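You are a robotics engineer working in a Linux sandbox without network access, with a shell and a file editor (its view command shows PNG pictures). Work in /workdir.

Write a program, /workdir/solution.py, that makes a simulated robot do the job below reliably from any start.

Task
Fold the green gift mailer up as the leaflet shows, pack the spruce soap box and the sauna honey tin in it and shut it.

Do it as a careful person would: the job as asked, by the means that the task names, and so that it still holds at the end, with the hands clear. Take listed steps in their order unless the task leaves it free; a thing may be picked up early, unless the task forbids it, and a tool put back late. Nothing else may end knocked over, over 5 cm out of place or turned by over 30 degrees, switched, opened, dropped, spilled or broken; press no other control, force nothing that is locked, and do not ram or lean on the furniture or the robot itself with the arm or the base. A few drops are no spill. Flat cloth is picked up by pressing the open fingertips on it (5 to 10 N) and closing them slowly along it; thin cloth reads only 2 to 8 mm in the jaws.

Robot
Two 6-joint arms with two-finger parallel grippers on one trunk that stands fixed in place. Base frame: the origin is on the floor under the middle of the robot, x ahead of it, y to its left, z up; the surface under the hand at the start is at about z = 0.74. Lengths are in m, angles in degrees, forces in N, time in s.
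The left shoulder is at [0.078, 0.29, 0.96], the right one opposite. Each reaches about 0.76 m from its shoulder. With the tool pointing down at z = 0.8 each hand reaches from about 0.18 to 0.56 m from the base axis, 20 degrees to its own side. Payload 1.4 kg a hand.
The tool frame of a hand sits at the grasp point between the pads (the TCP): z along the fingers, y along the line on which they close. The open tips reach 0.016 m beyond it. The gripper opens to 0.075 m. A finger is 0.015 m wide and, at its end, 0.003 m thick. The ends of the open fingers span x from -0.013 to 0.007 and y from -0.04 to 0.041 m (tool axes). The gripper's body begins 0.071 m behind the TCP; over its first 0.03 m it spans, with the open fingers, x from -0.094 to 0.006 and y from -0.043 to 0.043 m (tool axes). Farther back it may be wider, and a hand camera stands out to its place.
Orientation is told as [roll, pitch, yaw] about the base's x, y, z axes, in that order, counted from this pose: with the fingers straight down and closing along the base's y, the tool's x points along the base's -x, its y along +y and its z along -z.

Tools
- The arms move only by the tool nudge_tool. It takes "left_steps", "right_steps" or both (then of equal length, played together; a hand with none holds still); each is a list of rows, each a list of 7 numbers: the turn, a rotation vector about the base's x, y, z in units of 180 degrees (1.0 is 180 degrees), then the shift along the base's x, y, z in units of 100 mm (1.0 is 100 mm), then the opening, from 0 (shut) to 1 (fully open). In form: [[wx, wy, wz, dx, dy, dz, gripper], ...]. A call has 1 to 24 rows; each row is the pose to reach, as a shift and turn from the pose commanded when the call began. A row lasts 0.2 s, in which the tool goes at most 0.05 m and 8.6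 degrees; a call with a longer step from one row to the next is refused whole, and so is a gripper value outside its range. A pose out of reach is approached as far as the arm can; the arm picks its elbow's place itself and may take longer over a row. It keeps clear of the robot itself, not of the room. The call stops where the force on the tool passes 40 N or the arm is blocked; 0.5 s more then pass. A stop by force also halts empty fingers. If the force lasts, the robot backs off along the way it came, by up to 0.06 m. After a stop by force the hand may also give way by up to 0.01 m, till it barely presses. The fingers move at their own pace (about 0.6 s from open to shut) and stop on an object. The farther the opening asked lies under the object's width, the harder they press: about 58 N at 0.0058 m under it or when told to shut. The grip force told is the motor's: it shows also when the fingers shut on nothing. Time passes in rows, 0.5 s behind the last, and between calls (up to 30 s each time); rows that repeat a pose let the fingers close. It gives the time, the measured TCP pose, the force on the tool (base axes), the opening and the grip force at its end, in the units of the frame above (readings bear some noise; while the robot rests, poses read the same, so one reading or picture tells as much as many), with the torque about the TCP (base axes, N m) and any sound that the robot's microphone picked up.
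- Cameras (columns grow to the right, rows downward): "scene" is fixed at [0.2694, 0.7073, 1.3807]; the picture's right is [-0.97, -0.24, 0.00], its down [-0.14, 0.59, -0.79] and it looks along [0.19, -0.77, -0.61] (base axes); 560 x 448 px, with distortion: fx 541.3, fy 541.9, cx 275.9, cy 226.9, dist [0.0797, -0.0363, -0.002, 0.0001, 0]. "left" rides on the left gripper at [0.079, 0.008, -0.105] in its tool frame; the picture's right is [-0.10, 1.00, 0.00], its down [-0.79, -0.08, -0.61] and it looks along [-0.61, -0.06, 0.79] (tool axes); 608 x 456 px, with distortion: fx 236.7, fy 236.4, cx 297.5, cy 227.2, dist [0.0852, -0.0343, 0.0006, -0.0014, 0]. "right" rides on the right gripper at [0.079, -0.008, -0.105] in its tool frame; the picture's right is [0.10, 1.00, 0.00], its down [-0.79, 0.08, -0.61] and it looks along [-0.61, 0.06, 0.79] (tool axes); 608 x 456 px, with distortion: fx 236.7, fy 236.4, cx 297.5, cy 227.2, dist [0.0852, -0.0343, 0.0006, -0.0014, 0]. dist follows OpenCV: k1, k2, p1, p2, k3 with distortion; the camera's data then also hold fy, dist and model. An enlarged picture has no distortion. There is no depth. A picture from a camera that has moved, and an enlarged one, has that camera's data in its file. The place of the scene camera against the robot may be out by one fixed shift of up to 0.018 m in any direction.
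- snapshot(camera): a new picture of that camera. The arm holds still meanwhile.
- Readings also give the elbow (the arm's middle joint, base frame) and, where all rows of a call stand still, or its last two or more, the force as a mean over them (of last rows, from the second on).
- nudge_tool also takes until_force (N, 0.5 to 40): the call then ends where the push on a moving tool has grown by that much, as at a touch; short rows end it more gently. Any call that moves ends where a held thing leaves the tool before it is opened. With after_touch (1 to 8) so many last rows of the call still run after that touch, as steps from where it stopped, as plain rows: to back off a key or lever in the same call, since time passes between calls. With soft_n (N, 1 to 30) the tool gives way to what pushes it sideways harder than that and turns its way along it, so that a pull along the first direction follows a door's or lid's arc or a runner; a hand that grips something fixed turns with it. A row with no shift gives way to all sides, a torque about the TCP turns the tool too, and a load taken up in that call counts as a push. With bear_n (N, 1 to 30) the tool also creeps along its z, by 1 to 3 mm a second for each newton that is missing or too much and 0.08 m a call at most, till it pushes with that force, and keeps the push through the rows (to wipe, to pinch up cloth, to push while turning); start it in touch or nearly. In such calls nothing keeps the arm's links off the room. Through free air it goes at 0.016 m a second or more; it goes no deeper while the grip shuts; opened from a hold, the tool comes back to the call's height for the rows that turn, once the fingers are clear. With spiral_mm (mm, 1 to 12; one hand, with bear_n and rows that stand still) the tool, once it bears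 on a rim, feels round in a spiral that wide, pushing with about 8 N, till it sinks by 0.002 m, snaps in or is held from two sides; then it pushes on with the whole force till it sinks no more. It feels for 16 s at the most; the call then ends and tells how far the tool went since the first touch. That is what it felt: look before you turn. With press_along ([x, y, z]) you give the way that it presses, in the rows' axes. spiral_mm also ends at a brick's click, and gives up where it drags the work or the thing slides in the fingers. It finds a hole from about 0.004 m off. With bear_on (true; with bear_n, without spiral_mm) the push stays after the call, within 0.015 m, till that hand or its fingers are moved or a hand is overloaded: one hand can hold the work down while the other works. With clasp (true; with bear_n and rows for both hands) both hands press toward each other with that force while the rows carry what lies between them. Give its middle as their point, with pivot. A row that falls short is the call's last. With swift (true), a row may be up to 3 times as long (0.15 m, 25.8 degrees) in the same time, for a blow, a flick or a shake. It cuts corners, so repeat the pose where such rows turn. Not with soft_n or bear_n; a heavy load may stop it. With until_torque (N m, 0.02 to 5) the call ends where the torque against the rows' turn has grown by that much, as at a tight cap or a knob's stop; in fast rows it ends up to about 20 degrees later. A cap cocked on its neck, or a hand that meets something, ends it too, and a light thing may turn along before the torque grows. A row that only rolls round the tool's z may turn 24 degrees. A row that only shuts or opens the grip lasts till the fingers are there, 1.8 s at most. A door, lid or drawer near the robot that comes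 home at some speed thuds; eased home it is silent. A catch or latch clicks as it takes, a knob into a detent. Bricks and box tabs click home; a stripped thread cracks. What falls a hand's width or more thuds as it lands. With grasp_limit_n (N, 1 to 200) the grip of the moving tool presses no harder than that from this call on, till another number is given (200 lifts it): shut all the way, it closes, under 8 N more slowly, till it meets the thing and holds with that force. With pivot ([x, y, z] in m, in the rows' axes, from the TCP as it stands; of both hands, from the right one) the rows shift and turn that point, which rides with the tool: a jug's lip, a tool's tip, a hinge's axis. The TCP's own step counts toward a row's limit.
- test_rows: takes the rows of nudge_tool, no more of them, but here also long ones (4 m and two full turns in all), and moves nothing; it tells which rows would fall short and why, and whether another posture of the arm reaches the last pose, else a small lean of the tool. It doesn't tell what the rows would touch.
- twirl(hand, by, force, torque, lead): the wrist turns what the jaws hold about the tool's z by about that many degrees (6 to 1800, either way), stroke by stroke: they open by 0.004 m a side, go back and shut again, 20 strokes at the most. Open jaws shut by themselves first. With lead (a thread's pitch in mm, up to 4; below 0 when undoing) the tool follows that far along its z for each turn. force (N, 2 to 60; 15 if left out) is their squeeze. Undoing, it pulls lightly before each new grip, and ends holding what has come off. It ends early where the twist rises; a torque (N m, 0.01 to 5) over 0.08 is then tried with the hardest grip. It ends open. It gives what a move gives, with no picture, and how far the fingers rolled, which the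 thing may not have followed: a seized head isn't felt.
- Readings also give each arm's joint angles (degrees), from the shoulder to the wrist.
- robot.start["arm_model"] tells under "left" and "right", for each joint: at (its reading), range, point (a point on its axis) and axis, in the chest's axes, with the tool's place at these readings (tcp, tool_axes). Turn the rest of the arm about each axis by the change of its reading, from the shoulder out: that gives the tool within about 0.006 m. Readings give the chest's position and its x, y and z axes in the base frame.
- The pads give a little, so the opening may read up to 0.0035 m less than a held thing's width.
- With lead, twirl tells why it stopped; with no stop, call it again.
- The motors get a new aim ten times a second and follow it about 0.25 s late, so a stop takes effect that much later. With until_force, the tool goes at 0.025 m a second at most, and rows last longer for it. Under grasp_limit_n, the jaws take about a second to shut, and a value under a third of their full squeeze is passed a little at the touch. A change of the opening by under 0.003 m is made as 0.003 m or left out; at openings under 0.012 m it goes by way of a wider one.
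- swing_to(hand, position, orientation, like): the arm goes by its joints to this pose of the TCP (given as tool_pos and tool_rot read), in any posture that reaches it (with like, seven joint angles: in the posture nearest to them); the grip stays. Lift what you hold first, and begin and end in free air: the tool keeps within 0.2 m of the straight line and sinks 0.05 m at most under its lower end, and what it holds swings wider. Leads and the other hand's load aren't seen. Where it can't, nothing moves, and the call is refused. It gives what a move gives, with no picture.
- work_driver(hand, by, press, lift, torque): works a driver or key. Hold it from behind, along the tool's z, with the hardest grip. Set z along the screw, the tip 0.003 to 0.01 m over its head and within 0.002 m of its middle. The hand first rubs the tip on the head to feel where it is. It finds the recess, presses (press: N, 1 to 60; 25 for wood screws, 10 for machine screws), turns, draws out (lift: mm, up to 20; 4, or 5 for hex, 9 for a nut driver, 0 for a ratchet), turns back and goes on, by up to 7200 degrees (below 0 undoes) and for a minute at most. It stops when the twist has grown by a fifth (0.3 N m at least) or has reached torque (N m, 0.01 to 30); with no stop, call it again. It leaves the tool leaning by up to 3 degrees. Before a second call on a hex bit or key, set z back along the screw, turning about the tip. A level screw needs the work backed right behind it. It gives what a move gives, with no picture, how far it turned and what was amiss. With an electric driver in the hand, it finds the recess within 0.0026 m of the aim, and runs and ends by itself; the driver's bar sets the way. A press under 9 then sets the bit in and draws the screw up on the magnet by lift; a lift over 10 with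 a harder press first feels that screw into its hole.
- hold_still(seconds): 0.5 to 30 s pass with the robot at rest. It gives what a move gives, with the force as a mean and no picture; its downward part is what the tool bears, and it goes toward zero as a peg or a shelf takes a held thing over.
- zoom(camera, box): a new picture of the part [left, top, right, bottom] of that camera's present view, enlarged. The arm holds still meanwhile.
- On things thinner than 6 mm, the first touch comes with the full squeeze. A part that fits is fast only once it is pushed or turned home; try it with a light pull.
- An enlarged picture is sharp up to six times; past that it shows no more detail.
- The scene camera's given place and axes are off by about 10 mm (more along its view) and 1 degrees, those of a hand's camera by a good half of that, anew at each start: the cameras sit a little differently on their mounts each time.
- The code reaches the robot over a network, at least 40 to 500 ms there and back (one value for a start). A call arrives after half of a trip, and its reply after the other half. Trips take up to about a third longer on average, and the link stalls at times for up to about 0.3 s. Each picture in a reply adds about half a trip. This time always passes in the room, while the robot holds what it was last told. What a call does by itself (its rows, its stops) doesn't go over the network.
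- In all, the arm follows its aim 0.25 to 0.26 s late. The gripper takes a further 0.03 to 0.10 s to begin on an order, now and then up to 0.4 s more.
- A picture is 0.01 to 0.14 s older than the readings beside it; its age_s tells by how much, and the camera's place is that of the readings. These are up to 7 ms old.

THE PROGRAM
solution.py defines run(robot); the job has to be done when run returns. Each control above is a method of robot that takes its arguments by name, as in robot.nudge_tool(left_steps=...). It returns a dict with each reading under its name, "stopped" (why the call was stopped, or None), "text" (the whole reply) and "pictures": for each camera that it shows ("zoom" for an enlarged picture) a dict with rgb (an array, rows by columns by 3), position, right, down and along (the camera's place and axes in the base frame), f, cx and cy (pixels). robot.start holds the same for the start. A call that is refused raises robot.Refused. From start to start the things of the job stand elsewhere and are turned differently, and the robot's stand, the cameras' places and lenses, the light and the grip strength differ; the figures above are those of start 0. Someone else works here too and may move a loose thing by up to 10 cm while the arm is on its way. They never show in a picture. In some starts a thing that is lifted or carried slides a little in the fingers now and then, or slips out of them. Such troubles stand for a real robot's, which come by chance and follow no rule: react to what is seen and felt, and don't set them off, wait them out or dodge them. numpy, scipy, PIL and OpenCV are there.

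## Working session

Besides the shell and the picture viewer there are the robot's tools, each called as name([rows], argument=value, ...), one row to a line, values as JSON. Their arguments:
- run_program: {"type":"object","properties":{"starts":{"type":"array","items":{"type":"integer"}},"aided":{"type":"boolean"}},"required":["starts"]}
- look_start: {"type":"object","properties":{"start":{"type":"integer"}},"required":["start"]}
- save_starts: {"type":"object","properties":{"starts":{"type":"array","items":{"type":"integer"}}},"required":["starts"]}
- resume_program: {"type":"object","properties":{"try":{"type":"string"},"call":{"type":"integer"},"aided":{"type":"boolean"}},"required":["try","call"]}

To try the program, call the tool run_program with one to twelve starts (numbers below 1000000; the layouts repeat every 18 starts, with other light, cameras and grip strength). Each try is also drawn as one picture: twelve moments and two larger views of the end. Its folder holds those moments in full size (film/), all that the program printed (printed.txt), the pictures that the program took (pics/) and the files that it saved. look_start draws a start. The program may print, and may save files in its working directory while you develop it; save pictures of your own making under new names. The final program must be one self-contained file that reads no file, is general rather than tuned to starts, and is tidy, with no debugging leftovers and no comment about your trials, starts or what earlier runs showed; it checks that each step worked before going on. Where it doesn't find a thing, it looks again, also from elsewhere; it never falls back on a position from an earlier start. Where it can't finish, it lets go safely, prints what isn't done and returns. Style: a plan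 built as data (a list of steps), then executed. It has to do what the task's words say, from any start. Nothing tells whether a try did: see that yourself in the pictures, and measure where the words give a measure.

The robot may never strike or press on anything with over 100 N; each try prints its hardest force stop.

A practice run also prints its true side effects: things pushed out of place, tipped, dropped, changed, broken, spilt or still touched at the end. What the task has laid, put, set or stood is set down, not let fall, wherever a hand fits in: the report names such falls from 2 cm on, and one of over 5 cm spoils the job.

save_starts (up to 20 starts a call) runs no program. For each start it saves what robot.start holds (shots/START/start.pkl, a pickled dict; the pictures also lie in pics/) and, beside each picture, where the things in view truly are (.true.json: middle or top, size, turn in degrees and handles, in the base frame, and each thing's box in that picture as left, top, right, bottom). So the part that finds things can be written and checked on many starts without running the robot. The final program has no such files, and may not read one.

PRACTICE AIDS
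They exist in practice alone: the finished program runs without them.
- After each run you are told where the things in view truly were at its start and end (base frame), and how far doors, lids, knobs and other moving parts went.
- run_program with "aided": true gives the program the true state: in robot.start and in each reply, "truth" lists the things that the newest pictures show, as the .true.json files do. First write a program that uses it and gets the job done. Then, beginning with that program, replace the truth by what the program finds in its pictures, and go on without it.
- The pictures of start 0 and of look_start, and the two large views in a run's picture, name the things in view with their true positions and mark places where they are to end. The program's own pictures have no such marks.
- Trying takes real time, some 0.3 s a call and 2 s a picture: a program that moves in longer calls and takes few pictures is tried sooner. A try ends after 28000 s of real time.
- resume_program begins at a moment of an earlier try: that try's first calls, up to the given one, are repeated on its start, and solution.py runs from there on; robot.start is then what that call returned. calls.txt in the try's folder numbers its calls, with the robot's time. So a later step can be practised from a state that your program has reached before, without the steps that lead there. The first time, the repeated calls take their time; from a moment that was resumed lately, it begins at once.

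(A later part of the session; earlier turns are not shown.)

```bash
cd /workdir/dev; cat x0.py x1.py e14.py
```

```text
import builtins,pickle
from PIL import Image
np.set_printoptions(precision=1,suppress=True,linewidth=200)
def print(*a):
    with open('log.txt','a') as f: builtins.print(*a,file=f)
TN={'front wall':'front','back wall':'back','lid':'lid','tuck flap':'tuck'}
for _s in ('left','right'):
    for _a,_b in (('front ear','front ear'),('back ear','back ear'),('outer wall','outer'),('wall top','top'),('inner wall','inner'),('lid wing','wing')): TN[f'{_s} {_a}']=f'{_s} {_b}'
def ab(k): return k[0].upper() if ' ' not in k else ''.join(w[0] for w in k.split())
def thing(r,n): return next((t for t in r.get('truth',[]) if t['name']==n),None)
def ff(a): return ','.join(f'{x:.0f}' for x in a)
class Dev:
    def truth(s): return getattr(s,'tr',s.reading)
    def true_angles(s): return {TN[t['name'][18:]]:t['now'] for t in s.truth().get('truth',[]) if 'now' in t}
    def true_frame(s):
        m=thing(s.truth(),'green gift mailer')
        return m and on_table(m['centre'][0]*1000,m['centre'][1]*1000,m['yaw']+90)
    def play(s,rows,options):
        ok=super().play(rows,options); s.tr=s.reading
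        o=[(k,v) for k,v in s.reading.items() if 'sound' in k or 'hear' in k or 'micro' in k]+[l[:150] for l in s.reading['text'].splitlines() if any(w in l for w in('click','thud','crack','sound'))]
        if o: print('   SOUND',o)
        if not ok: print('   !',str(s.reading['stopped'])[:170],[str(v)[:110] for k,v in s.reading.items() if 'reach' in k])
        if not ok and getattr(s,'strict',0) and 'held thing' not in str(s.reading['stopped']): raise Trouble('cut')
        return ok
    def picture(s,hand):
        r=s.robot; s.tr=r.snapshot(camera=NAME[hand]); p=s.tr['pictures'][NAME[hand]]; s.nl=getattr(s,'nl',0)+1
        pickle.dump((hand,p,s.reading,s.tr.get('truth'),{k:getattr(s,k) for k in('state','doubt','rest','mount_errors','angles')}),open(f'look{s.nl:02d}.pkl','wb'))
        class R: snapshot=staticmethod(lambda camera:s.tr)
        s.robot=R
        try: return super().picture(hand)
        finally: s.robot=r
    def look(s,hand,moved=3.,**k):
        w=s.work; a=s.tool(hand)(TIP); ok=super().look(hand,moved,**k)
        if not ok or s.share<.75 or k or np.linalg.norm(s.tool(hand)(TIP)-a)>5: print(f'   look{s.nl} {NAME[hand][0]} {s.share:.2f} d{ff(s.tool(hand)(TIP)-a)}',*[f"{ab(n.replace('_',' '))}={s.angles.get(n.replace('_',' '),0):.0f}" for n in k],'|',s.st())
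        m=s.true_frame()
        if m: s.ref=m
        return ok
    def st(s):
        o=' '.join(f'{ab(k)}={v:.0f}' for k,v in sorted(s.true_angles().items()) if abs(v)>1.5); m=thing(s.truth(),'green gift mailer')
        if m:
            w=getattr(s,'ref',s.work); d=w.inv(np.array(m['centre'])*1000)-[0,0,1]; y=(m['yaw']+90-w.yaw+180)%360-180
            if np.abs(d).max()>1.6 or abs(y)>1.2 or m['tilt']>1: o+=f" M{ff(d)} y{y:.0f} t{m['tilt']}"
        return o
    def pr(s,tag,*hands):
        print(tag,*[f"{NAME[h][0]} {ff(s.tip(h))} e{ff(s.tip(h)-s.pose[h].point)} F{ff(s.force(h))} g{s.width(h):.0f}/{s.grip(h):.1f}" for h in hands],'|',s.st())
    def scene(s):
        s.tr=s.robot.snapshot(camera='scene'); s.sc=s.tr['pictures']['scene']; return s.sc
    def shot(s,name,at=(0,0,30),size=400,cam='scene'):
        if cam=='scene':
            c=s.sc if hasattr(s,'sc') else s.scene(); d=s.work(at)/1000-c['position']; z=d@c['along']; u=c['cx']+c['f']*(d@c['right'])/z; v=c['cy']+c['f']*(d@c['down'])/z
            w=min(280,c['f']*size/2000/z); h=w*0.8; u=np.clip(u,w,560-w); v=np.clip(v,h,448-h)
            s.tr=s.robot.zoom(camera='scene',box=[int(u-w),int(v-h),int(u+w),int(v+h)]); p=s.tr['pictures']['zoom']
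        else: s.tr=s.robot.snapshot(camera=cam); p=s.tr['pictures'][cam]
        Image.fromarray(p['rgb']).save(name+'.png'); pickle.dump((p,s.reading,s.tr.get('truth')),open(name+'.pkl','wb'))
    def ckpt(s,name):
        pickle.dump({k:v for k,v in s.__dict__.items() if k not in('robot','tr','sc')}|{'reading':{k:v for k,v in s.reading.items() if k!='pictures'}},open(f'ck_{name}.pkl','wb')) if 'dry' not in s.reading else 0
        print(f'== ckpt {name} call {getattr(s.robot,"n",0)} t={s.reading["clock"]}')
class Count:
    def __init__(s,r,n=0): s.r=r; s.n=n; s.start=r.start; s.Refused=r.Refused; s.m=getattr(r,'m',None)
    def __getattr__(s,k):
        def f(**a): s.n+=1; return getattr(s.r,k)(**a)
        return f
class _P(pickle.Pickler):
    def reducer_override(s,o):
        if type(o).__name__ in('Frame','Pose','View'): return dict,([('__c',type(o).__name__),*o.__dict__.items()],)
        return NotImplemented
pickle.dump=lambda o,f:_P(f).dump(o)
def revive(o):
    if isinstance(o,dict):
        d={k:revive(v) for k,v in o.items() if k!='__c'}
        if '__c' not in o: return d
        x=object.__new__(globals()[o['__c']]); x.__dict__=d; return x
    return type(o)(map(revive,o)) if isinstance(o,(list,tuple)) else o
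def stages(cls,robot,todo):
    ck=globals().get('CK'); names=[f.__name__ for f in todo]
    if ck and 'dry' not in robot.start:
        import base64; b=object.__new__(cls); b.__dict__=revive(pickle.loads(base64.b64decode(ck[2]))); b.robot=Count(robot,ck[1]); todo=todo[names.index(ck[0])+1:]
    else: b=cls(Count(robot))
    try:
        for f in todo: b.stage=f.__name__; f(b); b.ckpt(f.__name__)
    except Trouble as e: print('TROUBLE',e); b.shot('trouble')
L,R=LEFT,RIGHT
class X(Dev,Tracker):
    def need(s,ok,why):
        if not ok and 'dry' not in s.reading: raise Trouble(why)
    def hold(s,h,P,A,F=22,hi=100,g=0,**loose):
        low=min((A@vec(x,y*(g/2+3),0))[2] for x in(-8,7) for y in(-1,1)); p=Pose(np.array(P)-low*UP,A,g)
        s.travel(h,p.but(20*UP),hi); s.look(h,2,**loose); f=F*0.7; s.go(h,p,p.but(push=-f*UP),step=8)
        for _ in range(3):
            if abs(s.force(h)[2]-F)<4 or 'dry' in s.reading: break
            f+=0.7*(F-s.force(h)[2]); s.go(h,p.but(push=-f*UP))
        s.pr('hold',h)
    def catch(s,h,E,way,A,load,hi=80,g=40,corner=0):
        p=Pose(E+way*6,A,g,way,corner=corner); s.travel(h,p.but(18*UP),hi); s.look(h,2); s.scene()
        s.go(h,p.but(-1*UP),step=8); f=load+2; z=-3.
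        for k in range(5):
            s.go(h,p.but(z*UP-way*6,push=-way*f),step=8)
            if s.grip(h)>load*0.45 and s.force(h)[2]>2: break
            f+=np.clip(load*1.1-2*s.grip(h),0,3); z-=np.clip((6-s.force(h)[2])/3,-1,2)
        s.pr(f'push{k} {f:.1f} {z:.1f}',h)
        return p,f
def begin(b):
    if 'dry' not in b.reading: b.state[22:]=(330,-130,0)
    b.look(R,200); b.look(L,.5)
    b.move({h:[Pose(b.work.inv((300,260*h,900)),attitude(140*h),70)] for h in NAME}); b.look(R,.5); b.look(L,.5)
def first(b):
    b.touch=('front','back')
    b.hold(R,(82,-25,3),attitude(-110,(-80,32)),25)
    A=attitude(90,(180,12)); p,f=b.catch(L,vec(-114,56,0),-U,A,6); H=vec(54,56,0); b.expect=None
    b.go(L,*[p.but(point=polar(H,-U,a,168),push=(U*cos(a)-UP*sin(a))*(f-2)+1.5*vec(sin(a),0,cos(a))) for a in (1,2,4,8,16,24,32,40,46,52)]); b.pr('arc',L)
    b.need(b.grip(L)>1,'slipped')
    b.go(L,*[p.but(point=polar(H,-U,a,r)) for a,r in [(48,160),(40,163),(30,168),(20,178)]],Pose((-122,56,30),A,66,-U)); b.pr('down',L)
def second(b):
    A=attitude(90,(180,12),(90,8)); H=vec(54,56,0); p=Pose(H,A,66,-U)
    for a in (25,40,55,72):
        b.go(L,p.but(point=polar(H,-U,a,168)+A[:,2]*22,push=U*3,opening=66 if a<50 else 40)); b.pr(f'a{a}',L)
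    b.need(b.grip(L)>.4,'not hooked')
    p=b.pose[L].but(push=None); b.go(L,*[p.but(opening=g) for g in (30,20,10,0,0)]); b.pr('pinch',L)
    b.need(b.width(L)>.8,'no pinch')
    q=b.pose[R].but(push=None); b.go(R,q.but((0,-15,30)),q.but((0,-150,100)))
    b.go(L,*[Pose(polar(H,-U,a,108)+UP*36,attitude(90,(180,t),(90,8))) for a,t in [(50,8),(25,4),(10,0),(0,0)]]); b.pr('low',L)
    b.shot('a2'); b.angles.update(front=90,back=30); b.need(b.look(R,10,front=10,back=15,lid=5),'lost')
def att(s,c,*le): return attitude(s*c,*[(s*a,t) for a,t in le])
def lift(b,h,d):
    b.go(h,b.pose[h].but(push=None),b.pose[h].but(d,push=None))
def nrm(way,a): return way*cos(a+90)+UP*sin(a+90)

def away(b,h,d=100):
    p=b.pose[h].but(push=None); b.go(h,p,p.but(-p.R[:,2]*d))
def snd(b):
    o=[(k,v) for k,v in b.reading.items() if ("sound" in k or "heard" in k)]+[l for l in b.reading["text"].splitlines() if "click" in l]
    if o: print('SOUND',o)
def park(b,h): b.travel(h,Pose((-20,170*h,135),att(h,130,(90,20)),b.opening[h]),125)
def crush(b,h,p,H,way,r):
    f=8
    for a in (150,156,161,166,171,174,174,174):
        b.go(h,p.but(point=polar(H,way,a,r)-2*nrm(way,a),push=f*(nrm(way,a)-UP)/2-way*4),step=6); b.pr(f'c{a}',h); f+=np.clip((30-b.force(h)[2])*.6,-3,7)
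        if b.tip(h)[2]<15: break
def back(b):
    b.touch=('front','back','tuck','lid'); b.strict=1
    p=b.pose[L]; b.go(L,p.but(opening=12),p.but(opening=25)); b.go(L,p.but((-12,0,10),opening=50),p.but((-20,0,60),opening=50)); b.angles['front']=44
    b.hold(L,(-10,179,3),attitude(88,(88,35)),23,hi=100,g=60,front=10,back=10)
    H=vec(54,-30,1.5); B0=b.angles['back']; b.expect={'front':40}
    def P(B,r,t=0,deep=0,k=1):
        A=attitude(-184,(-125,28*k),(0,t)); return Pose(polar(H,U,B,r)+A[:,2]*deep-V*20*k,A,0,corner=7)
    b.go(R,P(B0,200).but((0,-60,30)),P(B0,236),P(B0,238,0,26)); b.look(R,2,back=5,lid=5); b.scene(); B0=b.angles['back']
    b.go(R,P(B0,236,0,26),P(B0,218,0,22),P(B0+12,218,0,22)); b.pr('hook',R)
    b.go(R,P(60,218,0,22),P(75,195,10),P(90,195,17),P(105,180,20),P(120,150,15,0,.7),P(130,100,5,0,.3),P(135,70,0,0,.1),P(138,50,0,0,0)); b.pr('138',R)
    crush(b,R,P(138,50,0,0,0).but(corner=0),H,U,52); b.shot('a1')
    b.go(R,*[P(*a) for a in((150,52,0,0,0),(135,70,0,0,.1),(125,110,5,0,.3),(115,170,15,0,.7),(100,190,20),(85,195,20),(75,245,10))]); b.pr('ret',R)
    b.angles.update({'back':90,'left back ear':-42,'right back ear':-42}); del b.expect
    b.go(R,P(75,245,10).but((0,-170,0)),Pose((40,-220,170),att(R,130,(90,20)),0))
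def over(b):
    b.hold(R,(0,-186,3),attitude(-90,(-90,35)),26,hi=100,g=68,front=10,back=10); b.scene(); away(b,L,110)
    H=vec(-54,-28,1.5); F0=b.angles['front']; A=attitude(98,(150,20)); p=Pose(polar(H,-U,F0,60)+(-18,0,-15),A,0); p.point[2]=max(p.point[2],4)
    b.travel(L,p.but(UP*25),100); b.look(L,2,front=5); b.scene(); b.go(L,p); b.pr('at',L)
    b.go(L,*[p.but(point=polar(H,-U,a,53)-2*nrm(-U,a),push=3*nrm(-U,a)+U*2*(a>85)) for a in (F0,F0+15,65,80,95,110,125,140)]); b.pr('over',L,R)
    crush(b,L,p,H,-U,52)
    b.go(L,*[p.but(point=polar(H,-U,a,50)-3*nrm(-U,a)) for a in (160,145,130,110,90,75)],p.but(point=polar(H,-U,75,50)-A[:,2]*60)); b.pr('off',L)
    b.angles.update({'front':90,'left front ear':-42,'right front ear':-42})
    park(b,L); b.shot('a2')
def wallpt(s,O,psi,r,u=0,off=0):
    n=s*V; k=polar((u,s*88.2,1.5),n,O,61.1); k=polar(k,n,(O+psi)/2,6.7); return polar(polar(k,n,psi,r),n,psi-90,off)

def lever(b,h,H,way,rad,A,a0,a1,load,keep=False):
    E=polar(H,way,a0,rad); off=A[:,2]*min(24,E[2]+1.5)/-A[2,2]; off[0]*=way[0]**2; p=Pose(E+off,A,40,way,corner=7*(A[2,0]<-.1)); z=UP*(-1.5 if E[2]<15 else 0)
    b.go(h,p.but(way*10+UP*15),p.but(way*8)); b.go(h,p.but(z+way*6),p.but(z,push=-way*load),step=8); b.pr('catch',h)
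    arc=[a for a in a0+vec(1,2,4,8,14,22,30,40,50,60,70,80,90) if a<a1-3]+[a1]
    for k in range(0,len(arc),5):
        b.go(h,*[p.but(point=polar(H,way,a,rad)+off,push=-way*max(2.5,load*cos(a))+UP*1.5*cos(a)) for a in arc[k:k+5]]); b.pr(f'a{arc[k:k+5][-1]:.0f}',h)
    if keep: return
    b.go(h,*[p.but(point=polar(H,way,a,rad)+off) for a in np.linspace(a1,a1*.4,4)[1:]],p.but(point=polar(H,way,a1*.35,rad)+off+way*18)); b.pr('back',h)

def ear(b,s,w):
    n=f"{NAME[s]} {'front' if w<0 else 'back'} ear"; b.touch=(n,'front'); z=20 if w>0 else 24
    def P(E,r=38,off=3):
        k=np.interp(E,(-50,138),(0,1))
        r-=5*(60<E<130); A=att(s,90-10*k,(90,42),(0,np.interp(E,(110,160),(0,14)))) if w<0 else att(s,200+38*k,(180,27+3*k),(90,52-10*k))
        return Pose(vec(w*(56-r*sin(E)),s*(85+r*cos(E)),z)+off*vec(w*cos(E),s*sin(E),0),A,0)
    lead=[P(E).but(point=vec(w*u,s*v,z)) for E,u,v in (((-50,118,104),(-50,105,108),(-30,90,115),(-10,72,119),(20,48,122)) if w>0 else ((-50,100,112),(-30,84,117),(0,60,123),(20,44,123)))]
    p=lead[0]
    b.travel(s,p.but(UP*45+s*V*60*(w>0)),110); b.go(s,p.but(UP*35)); b.look(s,2,back=5,**{n:10}); b.scene(); b.go(s,p); b.pr('at',s)
    b.expect={**b.angles,n:140}
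    b.go(s,*lead[1:],*[P(E).but(push=1.*vec(-w*cos(E),-s*sin(E),0)) for E in(50,75,100,120,140,152,162)]); b.pr('E',s)
    b.expect={**b.angles,n:100}; q=P(65,38,8) if w>0 else P(135,36,5); b.go(s,*[P(E,38,6) for E in(140,110,85) if w>0],q,q.but(-q.R[:,2]*70)); b.pr('out',s); b.angles[n]=84; del b.expect
def earsR(b):
    grab(b,L,0); away(b,R,90); slide(b,L,on_table(388,-146,-12)); ear(b,R,1); ear(b,R,-1)
def earsL(b):
    letgo(b,L); park(b,L); grab(b,R); ear(b,L,1); ear(b,L,-1); b.shot('a5')
def upright(b,h=L):
    n=NAME[h]+' back ear'; b.touch=(n,'front',NAME[h]+' front ear')
    def P(B,g): return Pose(folded({'back':B,n:87})[n]((82,117*h,1.5)),att(h,180,(180,B-54),(90,10)),g)
    B=b.angles['back']; p=P(B,36); b.travel(h,p.but(-p.R[:,2]*55),100); b.look(h,2,back=6); b.scene(); B=b.angles['back']; p=P(B,36)
    b.go(h,p); b.go(h,*[p.but(opening=g) for g in(20,8,0,0)]); b.pr('pinch',h)
    for t in (86,92,96): b.go(h,P(t,0)); b.pr(f'B{t}',h)
    b.go(h,P(93,0),P(93,15),P(93,36)); away(b,h,60); b.pr('off',h); b.angles['back']=90
def slide(b,h,to):
    p=b.pose[h].but(push=None); b.work=to; b.state[22:]=(*to.t[:2],to.yaw); b.go(h,p); b.pr('slid',h); b.go(h,p.but(push=-12*UP)); b.pr('press',h)
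def grab(b,h,f=12,v=38):
    b.touch=('front',); A=att(h,90,(90,42)); p=Pose((-55,v*h,30),A,44)
    b.travel(h,p.but(-A[:,2]*60),95); b.look(h,3,back=5); b.scene(); b.go(h,p); b.go(h,*[p.but(opening=g) for g in(25,10,0,0)]); b.pr('grab',h)
    p=p.but(opening=0); z=b.tip(h)[2]; p.point[2]=z; b.go(h,p.but(push=-f*UP)); b.pr('press',h); b.angles['front']=90
def letgo(b,h):
    p=b.pose[h].but(push=None); b.go(h,p,p.but(opening=20),p.but(opening=40)); away(b,h,80)
def knee(b,s):
    n=s*V; N=NAME[s]; b.touch=(N+' inner',N+' outer',N+' top','front')
    A=att(s,180,(180,16),(90,12)); H=vec(-27,s*152,1.5); b.expect=dict(b.angles); psi=0
    b.travel(s,Pose((-27,s*236,30),A,40,n),100); b.look(s,5); b.scene()
    for i in range(3):
        lever(b,s,H,n,66.5,A,psi,62,6); b.angles[N+' top']=max(psi,18)
        b.look(s,2,**{N+' top':15,N+' outer':2}); b.scene(); psi=b.angles[N+' top']+b.angles.get(N+' outer',0)
        if psi>12: break
def shovel(b,s):
    n=s*V; N=NAME[s]; H=vec(-15,s*88.2,1.5)
    def P(O,r,t,f=0,dz=0): return Pose(polar(H,n,O,r)-3*nrm(n,O)*min(1,O/10)+dz*UP,att(s,180,(180,20-.25*max(0,r-90)),(90,t)),0,push=f*(-n*cos(O)+UP*.4*(O>0)*cos(O)))
    b.go(s,P(0,150,30,0,30),P(0,140,48,0,7),P(0,100,48,0,4)); b.pr('sh0',s)
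    b.go(s,P(0,75,48,0,1),P(0,65,48,2,0),P(0,63,48,3,0),step=8); b.pr('sh1',s)
    b.go(s,*[P(O,r,48,f) for O,r,f in((4,63,3),(9,62,3),(16,60,3),(26,58,2))]); b.pr('sh2',s)
    b.go(s,*[P(O,53,t,2) for O,t in((40,45),(55,40),(70,35),(82,32),(90,30))]); b.pr('sh3',s,-s)
    b.angles.update({N+' outer':90,N+' top':20,N+' front ear':90,N+' back ear':90})
def feel(b,s):
    n=s*V; b.expect={**b.angles,NAME[s]+' top':90,NAME[s]+' inner':90}
    for k in range(3):
        b.go(s,PP(s,-4.5,54,28,0,-4)); off=(b.tip(s)-b.pose[s].point)@n; b.pr(f'feel {off:.1f}',s,-s); b.work=b.work@Frame(t=n*off)
        if off>-2: break
    b.go(s,PP(s,-8,56,28,0,0),PP(s,-6,66,28,15,0),PP(s,-3,72,28,26,0)); b.pr('up',s)
def PP(s,d,z,t,g=None,fv=0,fz=0,u=-28,lu=20): return Pose((u,s*(88.2-d),z),att(s,180,(180,lu),(90,t)),(d+1.5)/cos(t) if g is None else g,-s*V,push=s*V*fv+UP*fz+U*-fz*.25,corner=7)
def roll(b,s):
    n=s*V
    for d,z,fv,fz in ((0,72,4,0),(4,71,6,1),(8,68,6,3),(11,63,4,5),(13,58,2,5),(20,53,2,4),(26,46,2,3)): b.go(s,PP(s,d,z,28,34,-fv,-fz)); b.pr(f'press{z}',s)
    for t,dep,u,lu in ((25,30,-22,23),(18,36,-18,26),(10,40,-15,28)):
        b.go(s,PP(s,10+dep*sin(t),63-dep*cos(t),t,None,0,0,u,lu)); b.pr(f't{t}',s)
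def seat(b,s):
    def Q(g,z=30,t=0,f=0): return Pose((-15,s*(89.7-g/2),z),att(s,180,(180,28),(90,t)),g,corner=7,push=-f*UP)
    b.go(s,Q(26,24)); b.pr('a',s)
    b.go(s,Q(20,27),Q(14,30),Q(9.5).but(opening=0),Q(9.5).but(opening=0)); b.pr('shut',s)
    b.go(s,Q(9.5).but(opening=0),Q(9.5).but(opening=0),grasp_limit_n=11); b.pr('ease',s)
    for f,z in ((5,30),(10,29),(12,26),(12,22),(12,18)):
        b.go(s,Q(9.5,z,0,f).but(opening=0),step=4); b.pr(f'f{f} {z}',s)
        if b.force(s)[2]>27: break
    p=b.pose[s]; p.point[2]=b.tip(s)[2]; b.go(s,p.but(push=-4*UP,opening=30),p.but(push=None,opening=30),grasp_limit_n=200); b.pr('open',s)
def home(b,s):
    away(b,s,70); b.pr('free',s)
    p=Pose((-12,85*s,65),att(s,180,(180,30),(90,8)),0,corner=7); b.go(s,p.but(UP*15)); b.go(s,p)
    for f in (3,7): b.go(s,p.but(push=-f*UP)); b.pr(f'f{f}',s)
    away(b,s,60); b.pr('free',s); N=NAME[s]; b.angles.update({N+' top':90,N+' inner':90}); del b.expect
def brace(b,s=L):
    b.angles.update({'left top':90,'left inner':90}); b.__dict__.pop('expect',0); b.touch=('left outer','left top','left inner','left front ear')
    b.strict=1; b.aim[R]=b.read(R); b.adrift.add(R); b.travel(R,Pose((-27,-200,110),att(R,180,(180,16),(90,12)),40),110)
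    grab(b,s,12,32)
def S(f,s):
    g=lambda b:f(b,s); g.__name__=f.__name__+'LR'[s<0]; return g
side=lambda s:[S(f,s) for f in(knee,shovel,feel,roll,seat,home)]
TODO=[begin,first,second,back,over,earsR,earsL,upright,*side(L),brace,*side(R)]
def run(robot): stages(X,robot,TODO)
```

```bash
cd /workdir/dev; cat src/c_see.py src/d_track.py
```

```text
# ---------------------------------------------------------------- seeing
def sample(image, pixels):
    """Values of an image at pixel positions of any shape; nan outside."""
    flat = np.asarray(pixels, np.float32).reshape(-1, 2)
    rows = np.pad(flat, ((0, -len(flat) % 512 + 512), (0, 0))).reshape(-1, 512, 2)
    values = cv2.remap(image, rows, None, cv2.INTER_LINEAR, borderValue=(np.nan,) * 4)
    return values.reshape(-1, *image.shape[2:])[:len(flat)].reshape(np.shape(pixels)[:-1] + image.shape[2:])


class View:
    """One picture, with its lens and the camera's place as it was told."""

    def __init__(self, picture):
        self.rgb = np.asarray(picture['rgb'], np.float32)
        self.size = self.rgb.shape[:2]
        self.focal = vec(picture['f'], picture.get('fy') or picture['f'])
        self.centre = vec(picture['cx'], picture['cy'])
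        self.dist = np.zeros(5) if picture.get('dist') is None else np.array(picture['dist'], float)
        axes = np.column_stack([picture['right'], picture['down'], picture['along']])
        self.camera = Frame(Rotation.from_matrix(axes).as_matrix(), 1000 * np.array(picture['position']))
        r, g, b = cv2.split(cv2.GaussianBlur(self.rgb, (0, 0), 0.7))
        self.bright = np.maximum(np.maximum(r, g), b)
        self.green = g - r
        self.greenness = np.minimum(g - r, 3 * (g - b)) / (g + r + 25)

    def project(self, points):
        """Pixels of points that are given in the camera's axes."""
        z = np.maximum(points[..., 2], 5.0)
        x, y = np.clip(points[..., 0] / z, -4, 4), np.clip(points[..., 1] / z, -4, 4)
        k1, k2, p1, p2, k3 = self.dist
        r2 = np.minimum(x * x + y * y, 2.6)
        scale = 1 + r2 * (k1 + r2 * (k2 + r2 * k3))
        bent = np.stack([x * scale + 2 * p1 * x * y + p2 * (r2 + 2 * x * x),
                         y * scale + 2 * p2 * x * y + p1 * (r2 + 2 * y * y)], -1)
        return bent * self.focal + self.centre


def rim_samples(spacing=5.0):
    """Points along every panel's outline, with the outline's direction and the panel's number."""
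    points, ways, owners = [], [], []
    for number, (_, _, _, outline) in enumerate(PANELS.values()):
        corners = np.column_stack([outline, np.zeros(len(outline))])
        for a, b in zip(corners, np.roll(corners, -1, 0)):
            count = int(np.linalg.norm(b - a) / spacing)
            points += [a + (b - a) * (k + 0.5) / count for k in range(count)]
            ways += [unit(b - a)] * count
            owners += [number] * count
    return np.array(points), np.array(ways), np.array(owners)


RIM, RIM_WAY, RIM_PANEL = rim_samples()


def placed(points, owners, angles):
    frames = folded(angles).values()
    R, t = np.array([f.R for f in frames]), np.array([f.t for f in frames])
    return np.einsum('nij,nj->ni', R[owners], points) + t[owners]


def silhouette(view, seen, angles, scale=1.0):
    """Mask of the mailer, whose axes are seen (a frame) from the camera."""
    mask = np.zeros([round(n * scale) for n in view.size], np.uint8)
    for face in (0, CARD):
        pixels = view.project(seen(placed(RIM + face * UP, RIM_PANEL, angles)))
        pixels = np.round(16 * ((pixels + 0.5) * scale - 0.5)).astype(np.int32)
        for number in range(len(PANELS)):
            cv2.fillPoly(mask, [pixels[RIM_PANEL == number]], 1, shift=4)
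    return mask


def match_rim(view, seen, angles, reach):
    """Finds, across the mailer's expected silhouette and within a reach in pixels, where green ends.
    Gives points of the flat blank, their panels, the pixels found, the normals there, and how
    many points of the silhouette were not hidden."""
    mask = silhouette(view, seen, angles).astype(np.float32)
    faces = [seen(placed(RIM + face * UP, RIM_PANEL, angles)) for face in (0, CARD)]
    low, high = view.project(faces[0]), view.project(faces[1])
    way = view.project(seen(placed(RIM + RIM_WAY, RIM_PANEL, angles))) - low
    normal = way[:, ::-1] * (1, -1) / (np.linalg.norm(way, axis=1, keepdims=True) + 1e-9)
    index, normal = np.tile(np.arange(len(RIM)), 2), np.vstack([normal, -normal])
    upper = np.sum((high - low)[index] * normal, 1) > 0
    pixel = np.where(upper[:, None], high[index], low[index])
    free = sample(mask, pixel[:, None] + normal[:, None] * vec(2.5, 5)[:, None]).max(1) < 0.3
    keep = free & (faces[0][index, 2] > 30)
    index, normal, upper, pixel = index[keep], normal[keep], upper[keep], pixel[keep]

    offsets = np.arange(-reach - 3, reach + 3.1, 0.5)
    lines = pixel[:, None] + normal[:, None] * offsets[:, None]
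    green, greenness, bright = (sample(image, lines) for image in (view.green, view.greenness, view.bright))
    drop = green[:, 4:-8] - green[:, 8:-4]
    edge = (greenness[:, :-12] > 0.13) & (greenness[:, 12:] < 0.05) & (bright[:, 12:] > 70) & (drop > 8)
    score = np.where(edge, drop * (1 - 0.5 * (offsets[6:-6] / reach) ** 2), 0)
    best, rows = np.clip(score.argmax(1), 1, score.shape[1] - 2), np.arange(len(index))
    before, peak, after = (drop[rows, best + k] for k in (-1, 0, 1))
    found = (score.max(1) > 0) & np.isfinite(before + after)
    shift = offsets[6:-6][best] + 0.25 * np.clip((after - before) / np.maximum(2 * peak - before - after, 1e-3), -2, 2)
    points = RIM[index] + CARD * upper[:, None] * UP
    middle = len(offsets) // 2
    in_view = np.minimum(bright[:, middle + 6], np.where(greenness[:, middle - 6] > 0.13, 255, bright[:, middle - 6]))
    return (points[found], RIM_PANEL[index][found], (pixel + normal * shift[:, None])[found], normal[found],
            np.sum(in_view > 70))


def finger_apex(view, expected, inward):
    """The pixel where a dark finger ends, near an expected one, or None."""
    x, y = np.round(expected).astype(int) - (45, 45)
    patch = cv2.resize(view.rgb[y:y + 105, x:x + 90].max(2), None, fx=4, fy=4, interpolation=cv2.INTER_CUBIC)
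    dark, around, apex = np.percentile(patch[-60:], 10), patch[:120], None
    for share in (10, 30):
        level = min((dark + np.percentile(around, share)) / 2, dark + 70)
        labels = cv2.connectedComponents((patch < level).astype(np.uint8))[1]
        below = np.bincount(labels[-8:].ravel())[1:]
        if level < dark + 12 or not below.any():
            return None
        rows, columns = np.nonzero(labels == below.argmax() + 1)
        height = 0.3 * inward * columns - rows
        top = height > height.max() - 4
        apex = vec(columns[top].mean(), rows[top].mean())
        if apex[1] < 24 or not 24 < apex[0] < 336:
            return None
        around = patch[int(apex[1]) - 20:int(apex[1]) - 8, int(apex[0]) - 20:int(apex[0]) + 20]
    return (apex + 0.5) / 4 - 0.5 + (x, y)


def mount_error(view, mount, opening):
    """How the camera truly sits against its told mount (shift and roll), from the two fingertips; or None."""
    tips = np.array([(6.3, side * (opening / 2 + 0.7), 15.3) for side in (-1, 1)])
    found = [finger_apex(view, view.project(mount.inv(tip)), -np.sign(tip[1])) for tip in tips]
    if any(pixel is None for pixel in found):
        return None
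    error = least_squares(lambda x: (view.project(remounted(mount, x).inv(tips)) - found).ravel(), np.zeros(4)).x
    return error if np.abs(error[:3]).max() < 20 and abs(error[3]) < 2.5 else None


def remounted(mount, error):
    return Frame(mount.R @ turn(UP, error[3]), mount.t + error[:3])


# ---------------------------------------------------------------- knowing where the hands and the mailer are
ARM_DOUBT = vec(1, 1.8, 1.8, 2.5, 2, 4, 0.5, 0.5, 0.8, 0.8, 1.5)     # joint zeros, tool tilt, tool shift
LOOK_DOUBT = vec(1.6, 1.6, 1.3, 0.35, 0.35, 0.3)                     # what these leave unexplained
ARM_PART = {LEFT: slice(0, 11), RIGHT: slice(11, 22)}
MAILER_PART = slice(22, 25)
TIP = vec(0, 0, 16)


def sag(hand, q):
    tool, points, axes = arm_at(hand, q)
    masses = ((0.8, tool((-30, 0, -100)), 6), (0.5, points[4], 4), (1.0, points[2:4].mean(0), 3),
              (1.2, points[1:3].mean(0), 2))
    return SAG * sum(-9.81e-3 * m * np.cross(axes, c - points)[:, 2] * (np.arange(6) < n) for m, c, n in masses)


def nudged(tool, by):
    """A tool frame shifted, and turned about its tip."""
    R = turn(by[3:]) @ tool.R
    return Frame(R, tool(TIP) + by[:3] - R @ TIP)


def true_tool(hand, q, errors, rest):
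    """Where the tool is at the joint angles q (with their sag), given the arm's errors."""
    return nudged(arm_at(hand, q + errors[:6])[0] @ Frame(turn(vec(*errors[6:8], 0)), errors[8:]), rest)


class Tracker(Arms):
    """Arms that learn their own errors, the mailer's place and its creases from the hands' pictures."""

    def __init__(self, robot):
        super().__init__(robot)
        self.state = np.zeros(25)
        self.doubt = np.diag(np.r_[ARM_DOUBT, ARM_DOUBT, 0, 0, 0] ** 2)
        self.rest = {h: np.zeros(6) for h in NAME}
        self.mount = {h: self.read(h).inv @ View(robot.start['pictures'][NAME[h]]).camera for h in NAME}
        self.mount_errors = {h: [] for h in NAME}
        self.angles = {}

    def as_true(self, hand, tool):
        q = joints(hand, tool)
        if q is None:
            return tool
        return true_tool(hand, q + sag(hand, q), self.state[ARM_PART[hand]], self.rest[hand])

    def as_read(self, hand, tool):
        errors = self.state[ARM_PART[hand]]
        q = joints(hand, nudged(tool, -self.rest[hand]) @ Frame(turn(vec(*errors[6:8], 0)), errors[8:]).inv)
        return tool if q is None else arm_at(hand, q - errors[:6] - sag(hand, q))[0]

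    def picture(self, hand):
        """A new view from a hand, with the joint angles at which it was taken."""
        view = View(self.robot.snapshot(camera=NAME[hand])['pictures'][NAME[hand]])
        view.hand = hand
        view.q = joints(hand, view.camera @ self.mount[hand].inv)
        if view.q is None:
            raise Trouble(f'the {NAME[hand]} arm is stretched too far to tell where it looks')
        view.q = view.q + sag(hand, view.q)
        if self.width(hand) > 55:
            error = mount_error(view, self.mount[hand], self.width(hand))
            self.mount_errors[hand] += [] if error is None else [error]
        return view

    def eye(self, view, state=None, rest=None):
        """Where the camera of a view truly was."""
        hand, errors = view.hand, self.mount_errors[view.hand]
        mount = remounted(self.mount[hand], np.median(errors, 0)) if errors else self.mount[hand]
        state, rest = self.state if state is None else state, self.rest[hand] if rest is None else rest
        return true_tool(hand, view.q, state[ARM_PART[hand]], rest) @ mount

    def fit(self, view, place, angles, loose, moved):
        """Fits the mailer's rim in a view, beginning at a place and crease angles. loose tells how unsure
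        the angles are and moved how unsure the place is. Gives the share of the rim that fits, and the result."""
        prior = np.r_[self.state[:22], place, np.zeros(6), [angles.get(name, 0.0) for name in loose]]
        doubt = np.diag(np.r_[np.zeros(22), moved, moved, moved / 2, LOOK_DOUBT, list(loose.values())] ** 2)
        doubt[:25, :25] += self.doubt
        root = np.linalg.inv(np.linalg.cholesky(doubt))

        def unpack(x):
            return self.eye(view, x, x[25:31]).inv @ on_table(*x[MAILER_PART]), {**angles, **dict(zip(loose, x[31:]))}

        used = np.r_[ARM_PART[view.hand], 22:len(prior)]
        x, information = prior.copy(), root.T @ root
        for reach in (28, 20, 14, 9, 6, 4, 3):
            seen, now = unpack(x)
            points, owners, pixels, normals, tried = match_rim(view, seen, now, reach)
            if len(points) < 25:
                return 0.0, None
            shape = placed(points, owners, now)

            def misses(seen, shape):
                return np.sum((view.project(seen(shape)) - pixels) * normals, 1)

            base, slopes = misses(seen, shape), np.zeros((len(points), len(x)))
            for k in used:
                other, bent = unpack(x + 0.05 * (np.arange(len(x)) == k))
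                slopes[:, k] = (misses(other, placed(points, owners, bent) if k > 30 else shape) - base) / 0.05
            change = np.zeros(len(x))
            for _ in range(6):
                weights = 1 / (1 + ((base + slopes @ change) / (reach / 4)) ** 2) / max(1.5, reach / 2) ** 2
                information = root.T @ root + slopes.T @ (slopes * weights[:, None])
                change = np.linalg.solve(information, root.T @ root @ (prior - x) - slopes.T @ (weights * base))
            x += change
        share = np.sum(np.abs(base + slopes @ change) < 1.5) / max(tried, 40)
        return share, (x, np.linalg.inv(information), unpack(x)[1])

    def accept(self, view, result):
        x, doubt, self.angles = result
        self.state, self.doubt, self.rest[view.hand] = x[:25], doubt[:25, :25], x[25:31]
        self.work = on_table(*x[MAILER_PART])

    def search(self, view, seeds, angles):
        """The place at which the mailer covers the green of a view best."""
        eye, scale = self.eye(view).inv, 0.2
        vote = np.where(view.greenness > 0.13, 1, np.where(view.bright > 70, -1, 0)).astype(np.float32)
        vote = cv2.resize(vote, [round(n * scale) for n in view.size[::-1]], interpolation=cv2.INTER_AREA)
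        outlines = [frame(np.column_stack([PANELS[name][3], np.zeros(len(PANELS[name][3]))]))
                    for name, frame in folded(angles).items()]
        corners, cuts = np.vstack(outlines), np.cumsum([len(o) for o in outlines])[:-1]

        def cover(place):
            pixels = np.round(16 * scale * view.project((eye @ on_table(*place))(corners))).astype(np.int32)
            mask = np.zeros(vote.shape, np.uint8)
            for polygon in np.split(pixels, cuts):
                cv2.fillPoly(mask, [polygon], 1, shift=4)
            return float(np.sum(vote * mask))

        def climb(place, steps):
            best = cover(place)
            for step in steps:
                for _ in range(6):
                    tries = [place + way * step * vec(1, 1, 0.4) for way in np.vstack([np.eye(3), -np.eye(3)])]
                    scores = [cover(p) for p in tries]
                    if max(scores) <= best:
                        break
                    best, place = max(scores), tries[int(np.argmax(scores))]
            return best, tuple(place)

        rough = sorted((climb(np.asarray(seed, float), (40, 20)) for seed in seeds), reverse=True)
        return np.array(max(climb(np.array(place), (10, 5, 2.5)) for _, place in rough[:3])[1])

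    def look(self, hand, moved=3.0, **loose):
        """Takes a picture and brings the mailer's place up to date, and the angles of the creases named
        (with how unsure each is). Tells whether the mailer was found."""
        view, place = self.picture(hand), self.state[MAILER_PART]
        loose = {name.replace('_', ' '): doubt for name, doubt in loose.items()}
        share, result = self.fit(view, place, self.angles, loose, moved) if moved < 50 else (0.0, None)
        if share < 0.7:
            turns = range(-30, 31, 30) if moved < 150 else range(-180, 180, 30)
            seeds = [place + (dx, dy, a) for dx, dy in ((0, 0), (70, 0), (-70, 0), (0, 70), (0, -70)) for a in turns]
            again = self.fit(view, self.search(view, seeds, self.angles), self.angles, loose, 25.0)
            share, result = again if again[0] > share + 0.05 else (share, result)
        self.share = share
        if share > 0.5:
            self.accept(view, result)
        return share > 0.5
```

```bash
cd /workdir/dev; cat dry.py chk.py s9.py go.sh res.sh last.sh mont.py; ls /workdir; ls /workdir/shots/13 /workdir/shots/13/pics
```

```text
"""dry run: python3 dry.py x y yaw  -> clearances per nudge call"""
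import sys,builtins,traceback
src=open('/workdir/solution.py').read(); exec(open('/workdir/dev/chk.py').read()); S={}; exec(src,S)
S['print']=lambda *a:None
S['Dev'].shot=lambda *a,**k:None; S['Dev'].scene=lambda *a:None
def _init(self,robot):
    S['Arms'].__init__(self,robot); self.state=np.zeros(25); self.state[22:]=robot.m; self.work=S['on_table'](*robot.m); self.angles={}; self.share=1; self.rest={h:np.zeros(6) for h in NAME}
Tk=S['Tracker']; Tk.__init__=_init; Tk.as_true=Tk.as_read=lambda s,h,t:t; Tk.look=lambda *a,**k:True; S['Dev'].look=Tk.look
_ld=S['loaded']; S['loaded']=lambda h,t,at,F:(FJ.append(joint_room(h,_ld(h,t,at,F))),t)[1]; FJ=[]
class Fake:
    Refused=Exception
    def __init__(s,x,y,yaw):
        s.T={1:Frame(attitude(180),(300,145,973)),-1:Frame(attitude(180),(320,-95,953))}; s.g={1:75,-1:75}; s.t=0; s.m=(x,y,yaw); s.start=s.rd(); s.seen={}
    def rd(s):
        r={'text':'','stopped':None,'clock':s.t,'truth':[{'name':'green gift mailer','centre':[s.m[0]/1000,s.m[1]/1000,.741],'yaw':s.m[2]-90,'tilt':0}],'dry':1}
        for h,n in NAME.items():
            r[n+'_tool_pos']=s.T[h].t/1000; r[n+'_tool_rot']=Rotation.from_matrix(s.T[h].R@np.diag([-1.,1,-1])).as_euler('xyz',degrees=True)
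            r[n+'_grip_width']=s.g[h]/1000; r[n+'_grip_force']=99; r[n+'_ft_force']=np.array([0,0,9.])
        return r
    def nudge_tool(s,**kw):
        T0=dict(s.T); os=[]; fr=[f for f in traceback.extract_stack() if f.filename=='<string>' and f.name not in('play','move','go','<genexpr>','travel','f','stages','run')]
        f=sys._getframe()
        while f.f_code.co_name!='move': f=f.f_back
        A=f.f_locals['self']; M=Frame(A.work.R,A.work.t)
        for i in range(len(kw.get('left_steps') or kw.get('right_steps'))):
            for h,n in NAME.items():
                if n+'_steps' in kw: r=np.array(kw[n+'_steps'][i]); s.T[h]=Frame(turn(r[:3],180)@T0[h].R,T0[h].t+100*r[3:6]); s.g[h]=75*r[6]
            o=check(M,(M.inv@s.T[1],s.g[1]),(M.inv@s.T[-1],s.g[-1]),getattr(A,'expect',A.angles),getattr(A,'touch',())); s.t+=.2
            if FJ: o['jload']=min(FJ); FJ.clear()
            os.append(o)
        s.t+=.7; key=getattr(A,'stage','')+' '+'>'.join(f'{f.name}:{f.lineno}' for f in fr[-2:] if f.name!='<lambda>'); s.seen[key]=worst(os+[s.seen.get(key,{})])
        return s.rd()
R=Fake(*map(float,sys.argv[1:4])); S['run'](R); lim=float(sys.argv[4]) if len(sys.argv)>4 else 0
for k,o in R.seen.items():
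    b=' '.join(f'{n}={v:.0f}' for n,v in o.items() if v<NEED[n[0]]+lim)
    if b: print(k,b)
print('time',round(R.t))
exec(open('/workdir/dev/src/a_geo.py').read())
from scipy.spatial import cKDTree
np.set_printoptions(precision=1,suppress=True,linewidth=200)
GX=np.load('/workdir/dev/guard_x.npy').reshape(-1,7); LK=[0,1,1,1,2,2,3]
def segd(a0,a1,b0,b1):
    d1=a1-a0; d2=b1-b0; r=a0-b0
    a=(d1*d1).sum(-1)+1e-12; e=(d2*d2).sum(-1)+1e-12; f=(d2*r).sum(-1); c=(d1*r).sum(-1); b=(d1*d2).sum(-1)
    s=np.clip((b*f-c*e)/(a*e-b*b+1e-14),0,1); t=np.clip((b*s+f)/e,0,1); s=np.clip((b*t-c)/a,0,1)
    return np.linalg.norm(r+d1*s[...,None]-d2*t[...,None],axis=-1)
def caps(h,T):
    q=joints(h,T)
    if q is None: return None
    _,P,A=arm_at(h,q); n=A[1]; d3=unit(P[3]-P[2]); d4=unit(P[4]-P[3]); x0=-h*A[4]; R=T.R; z=R[:,2]
    F=np.array([(P[3],np.cross(n,d3),h*n,d3),(P[4],x0,h*n,d4),(P[4],x0,h*np.cross(z,x0),z),(T.t,R[:,0],h*R[:,1],z)])[LK]
    a=F[:,0]+np.einsum('kij,ki->kj',F[:,1:],GX[:,:3]); b=F[:,0]+np.einsum('kij,ki->kj',F[:,1:],GX[:,3:6])
    return np.vstack([a,P[2]]),np.vstack([b,P[3]]),np.r_[GX[:,6],33]
def guard(c1,c2): return (segd(c1[0][:,None],c1[1][:,None],c2[0][None],c2[1][None])-c1[2][:,None]-c2[2][None]).min()
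_c={}
def cloud(g,h=1):
    g=round(g/2)*2
    if (g,h) in _c: return _c[g,h]
    P=[]
    for z in (16,12,8,2,-4,-10,-18,-26,-35,-44,-55):
        xl=np.interp(-z,[-16,8,28,43,53],[-8,-27,-45,-64,-95]); t=np.interp(-z,[-16,8,55],[3,7,25])
        for x in np.linspace(xl,7,2+int((7-xl)/14)):
            for y in (g/2,g/2+t): P+=[(x,y,z),(x,-y,z)]
    w=max(41,g/2+25)
    for z in (-71,-92):
        for x in np.linspace(-94,6,7):
            for y in np.linspace(-41,41,6): P.append((x,y,z))
    for x in np.linspace(-94,6,7): P+=[(x,w,-70),(x,-w,-70)]
    for z in range(-105,-196,-18):
        for a in range(0,360,36): P.append((-43.7+30*cos(a),30*sin(a),z))
    for x in range(-10,80,12): P+=[(x,8*h+d,-120+e) for d in(-7,7) for e in(-7,7)]
    P+=[(88+a,8*h+b,-116+c) for a in(-14,14) for b in(-14,14) for c in(-14,14)]
    _c[g,h]=np.array(P,float); return _c[g,h]
def platform(P,c):
    f=lambda X:np.linalg.norm(np.maximum(np.stack([X[:,0]-134,X[:,2]-844],-1),0),axis=-1)
    return min(f(P).min()-28,(np.minimum(f(c[0]),f(c[1]))-c[2])[1:6].min()-25)
POLY={k:np.array(v[3],float) for k,v in PANELS.items()}
def paneld(Q,poly):
    a=poly; d=np.roll(poly,-1,0)-a; r=Q[:,None,:2]-a; t=np.clip((r*d).sum(-1)/(d*d).sum(-1),0,1); e=np.linalg.norm(r-t[...,None]*d,axis=-1).min(1)
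    y=r[...,1]; cr=((y>0)!=(y-d[:,1]>0))&(r[...,0]<y*d[:,0]/np.where(d[:,1]==0,1e-9,d[:,1])); ins=cr.sum(1)%2==1
    return np.hypot(np.where(ins,0,e),Q[:,2]-1.5)-1.5
def card(Pm,Pt,fr,touch=()):
    """min distance hand cloud (mailer frame) to panels; touched panels count only for points >30 mm behind the tip"""
    o={}; far=Pt[:,2]<-14
    for k,F in fr.items():
        Q=F.inv(Pm[far] if k in touch or abs(F.R[2,2]-1)<1e-3 else Pm); o[k]=paneld(Q,POLY[k]).min()
    o['table']=Pm[far,2].min(); k=min(o,key=o.get); return o[k],k
def tool(P,R,g=0,finger=None,x=0):
    tp=vec(x,0 if finger is None else np.sign(R[:,1]@finger)*g/2,16); return Frame(R,np.asarray(P,float)-R@tp),g
def check(M,L=None,Rr=None,ang=None,touch=()):
    """L,Rr: (Frame in mailer axes,g)"""
    o={}; cs={}; Ps={}; fr=folded(ang) if ang is not None else None
    if fr and 'root' in ang: fr={k:fr[ang['root']].inv@v for k,v in fr.items()}
    for h,t in ((1,L),(-1,Rr)):
        if t is None: continue
        n='LR'[h<0]; T=M@t[0]; o['j'+n]=joint_room(h,T); c=caps(h,T)
        if c is None: continue
        cs[h]=c; Pt=cloud(t[1],h); Ps[h]=T(Pt); o['p'+n]=platform(Ps[h],c)
        if fr: d,k=card(t[0](Pt),Pt,fr,touch); o[f'c{n}:{k}']=d
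    if len(cs)==2: o['guard']=guard(cs[1],cs[-1]); o['hh']=cKDTree(Ps[1]).query(Ps[-1])[0].min()-3
    return o
NEED={'j':6,'p':15,'c':10,'g':22,'h':18}
def slack(o): return min((v-NEED[k[0]])*(2 if k[0]=='j' else 1) for k,v in o.items())
def fmt(o): return ' '.join(f'{k}={v:.0f}' for k,v in o.items() if v<NEED[k[0]]+25)
def worst(os):
    w={}
    for o in os:
        for k,v in o.items(): w[k]=min(v,w.get(k,1e9))
    return w
def pol(H,n,a,r): return np.array(H,float)+(-np.array(n,float)*cos(a)+UP*sin(a))*r
def search(f,bounds,n=250,seed=0,it=250):
    rng=np.random.default_rng(seed); lo,hi=np.array(bounds,float).T; sc=lambda x:slack(f(*x))
    X=lo+(hi-lo)*rng.random((n,len(lo))); S=[sc(x) for x in X]; x=X[np.argmax(S)]; s=max(S)
    for i in range(it):
        y=np.clip(x+(hi-lo)*rng.normal(0,0.15*(1-i/it)+0.01,len(lo))*(rng.random(len(lo))<0.6),lo,hi); t=sc(y)
        if t>=s: x,s=y,t
    return x.round(),round(s),fmt(f(*x))
def htool(P,A,g):
    low=min((A@vec(x,y*(g/2+3),0))[2] for x in(-8,7) for y in(-1,1)); return tool(np.array(P)-low*UP,A,g)
def att(s,c,*le): return attitude(s*c,*[(s*a,b) for a,b in le])
def two(M,s,work,hold,ang,touch=()): return check(M,*((work,hold) if s>0 else (hold,work)),ang,touch)
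def polar(hinge, way, angle, radius): return np.asarray(hinge, float) + radius * (way * cos(angle) + UP * sin(angle))
exec(open('chk.py').read())
import sys
def run(s,Ms):
    N=NAME[s]; O=NAME[-s]
    ang={'front':88,'back':84,N+' outer':90,N+' top':55,N+' inner':122,N+' front ear':90,N+' back ear':90,O+' front ear':80,O+' back ear':80}
    if s<0: ang.update({O+' outer':90,O+' top':90,O+' inner':90})
    def f(lu,t,u0,c,ha,be,u):
        a=tool((u0,s*84,22),att(s,180,(180,lu),(90,t)),14)
        p=tool((u,s*84,68),att(-s,c,(ha,be)),0)
        return worst([two(on_table(*m),s,a,p,ang,(N+' top',N+' inner',N+' outer',N+' front ear',N+' back ear','front')) for m in Ms])
    for bmax in (25,35,45):
        for c in ((60,120),(150,210),(230,290)):
            print(s,bmax,search(f,[(20,48),(0,14),(-28,-5),c,(60,170),(0,bmax),(10,42)],n=80,it=200))
run(int(sys.argv[1]),[(370,-145,-18)])
cat src/a_geo.py src/b_rig.py src/c_see.py src/d_track.py x0.py "$@" > ../solution.py; python3 -m py_compile ../solution.py
# sh res.sh rundir stage : append checkpoint to solution.py
python3 - "$@" <<'P'
import sys,base64,re
d='/workdir/runs/'+sys.argv[1]; n=int(re.search(rf'== ckpt {sys.argv[2]} call (\d+)',open(d+'/log.txt').read())[1])
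open('/workdir/solution.py','a').write(f"\nCK=({sys.argv[2]!r},{n},{base64.b64encode(open(f'{d}/ck_{sys.argv[2]}.pkl','rb').read())!r})\n"); print(sys.argv[1],'call',n)
P
cd /workdir; p=$(ls -d runs/* | tail -1 | sed 's/_start.*//'); date
for d in ${p}_*; do rm -f L; ln -s $d L; echo $d; tail -8 $d/printed.txt | cut -c1-300; cut -c1-240 $d/log.txt | tail -n ${1:-200}; done
import sys,numpy as np
from PIL import Image,ImageDraw
def mont(files,out,cols=3,w=560,label=True):
    ims=[]
    for f in files:
        im=Image.open(f).convert('RGB'); im=im.resize((w,int(w*0.78)),Image.LANCZOS)
        if label: ImageDraw.Draw(im).text((3,3),f.split('/')[-1][:-4],fill=(255,255,0),stroke_width=1,stroke_fill=(0,0,0))
        ims.append(np.array(im))
    while len(ims)%cols: ims.append(ims[0]*0)
    Image.fromarray(np.vstack([np.hstack(ims[i:i+cols]) for i in range(0,len(ims),cols)])).save(out)
if __name__=='__main__': mont(sys.argv[3:],'/workdir/v/m.png',int(sys.argv[1]),int(sys.argv[2]))
L
__pycache__
dev
pics
runs
shots
solution.py
start0
v
/workdir/shots/13:
pics
start.pkl

/workdir/shots/13/pics:
000_left.json
000_left.png
000_left.true.json
000_right.json
000_right.png
000_right.true.json
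000_scene.json
000_scene.png
000_scene.true.json
```

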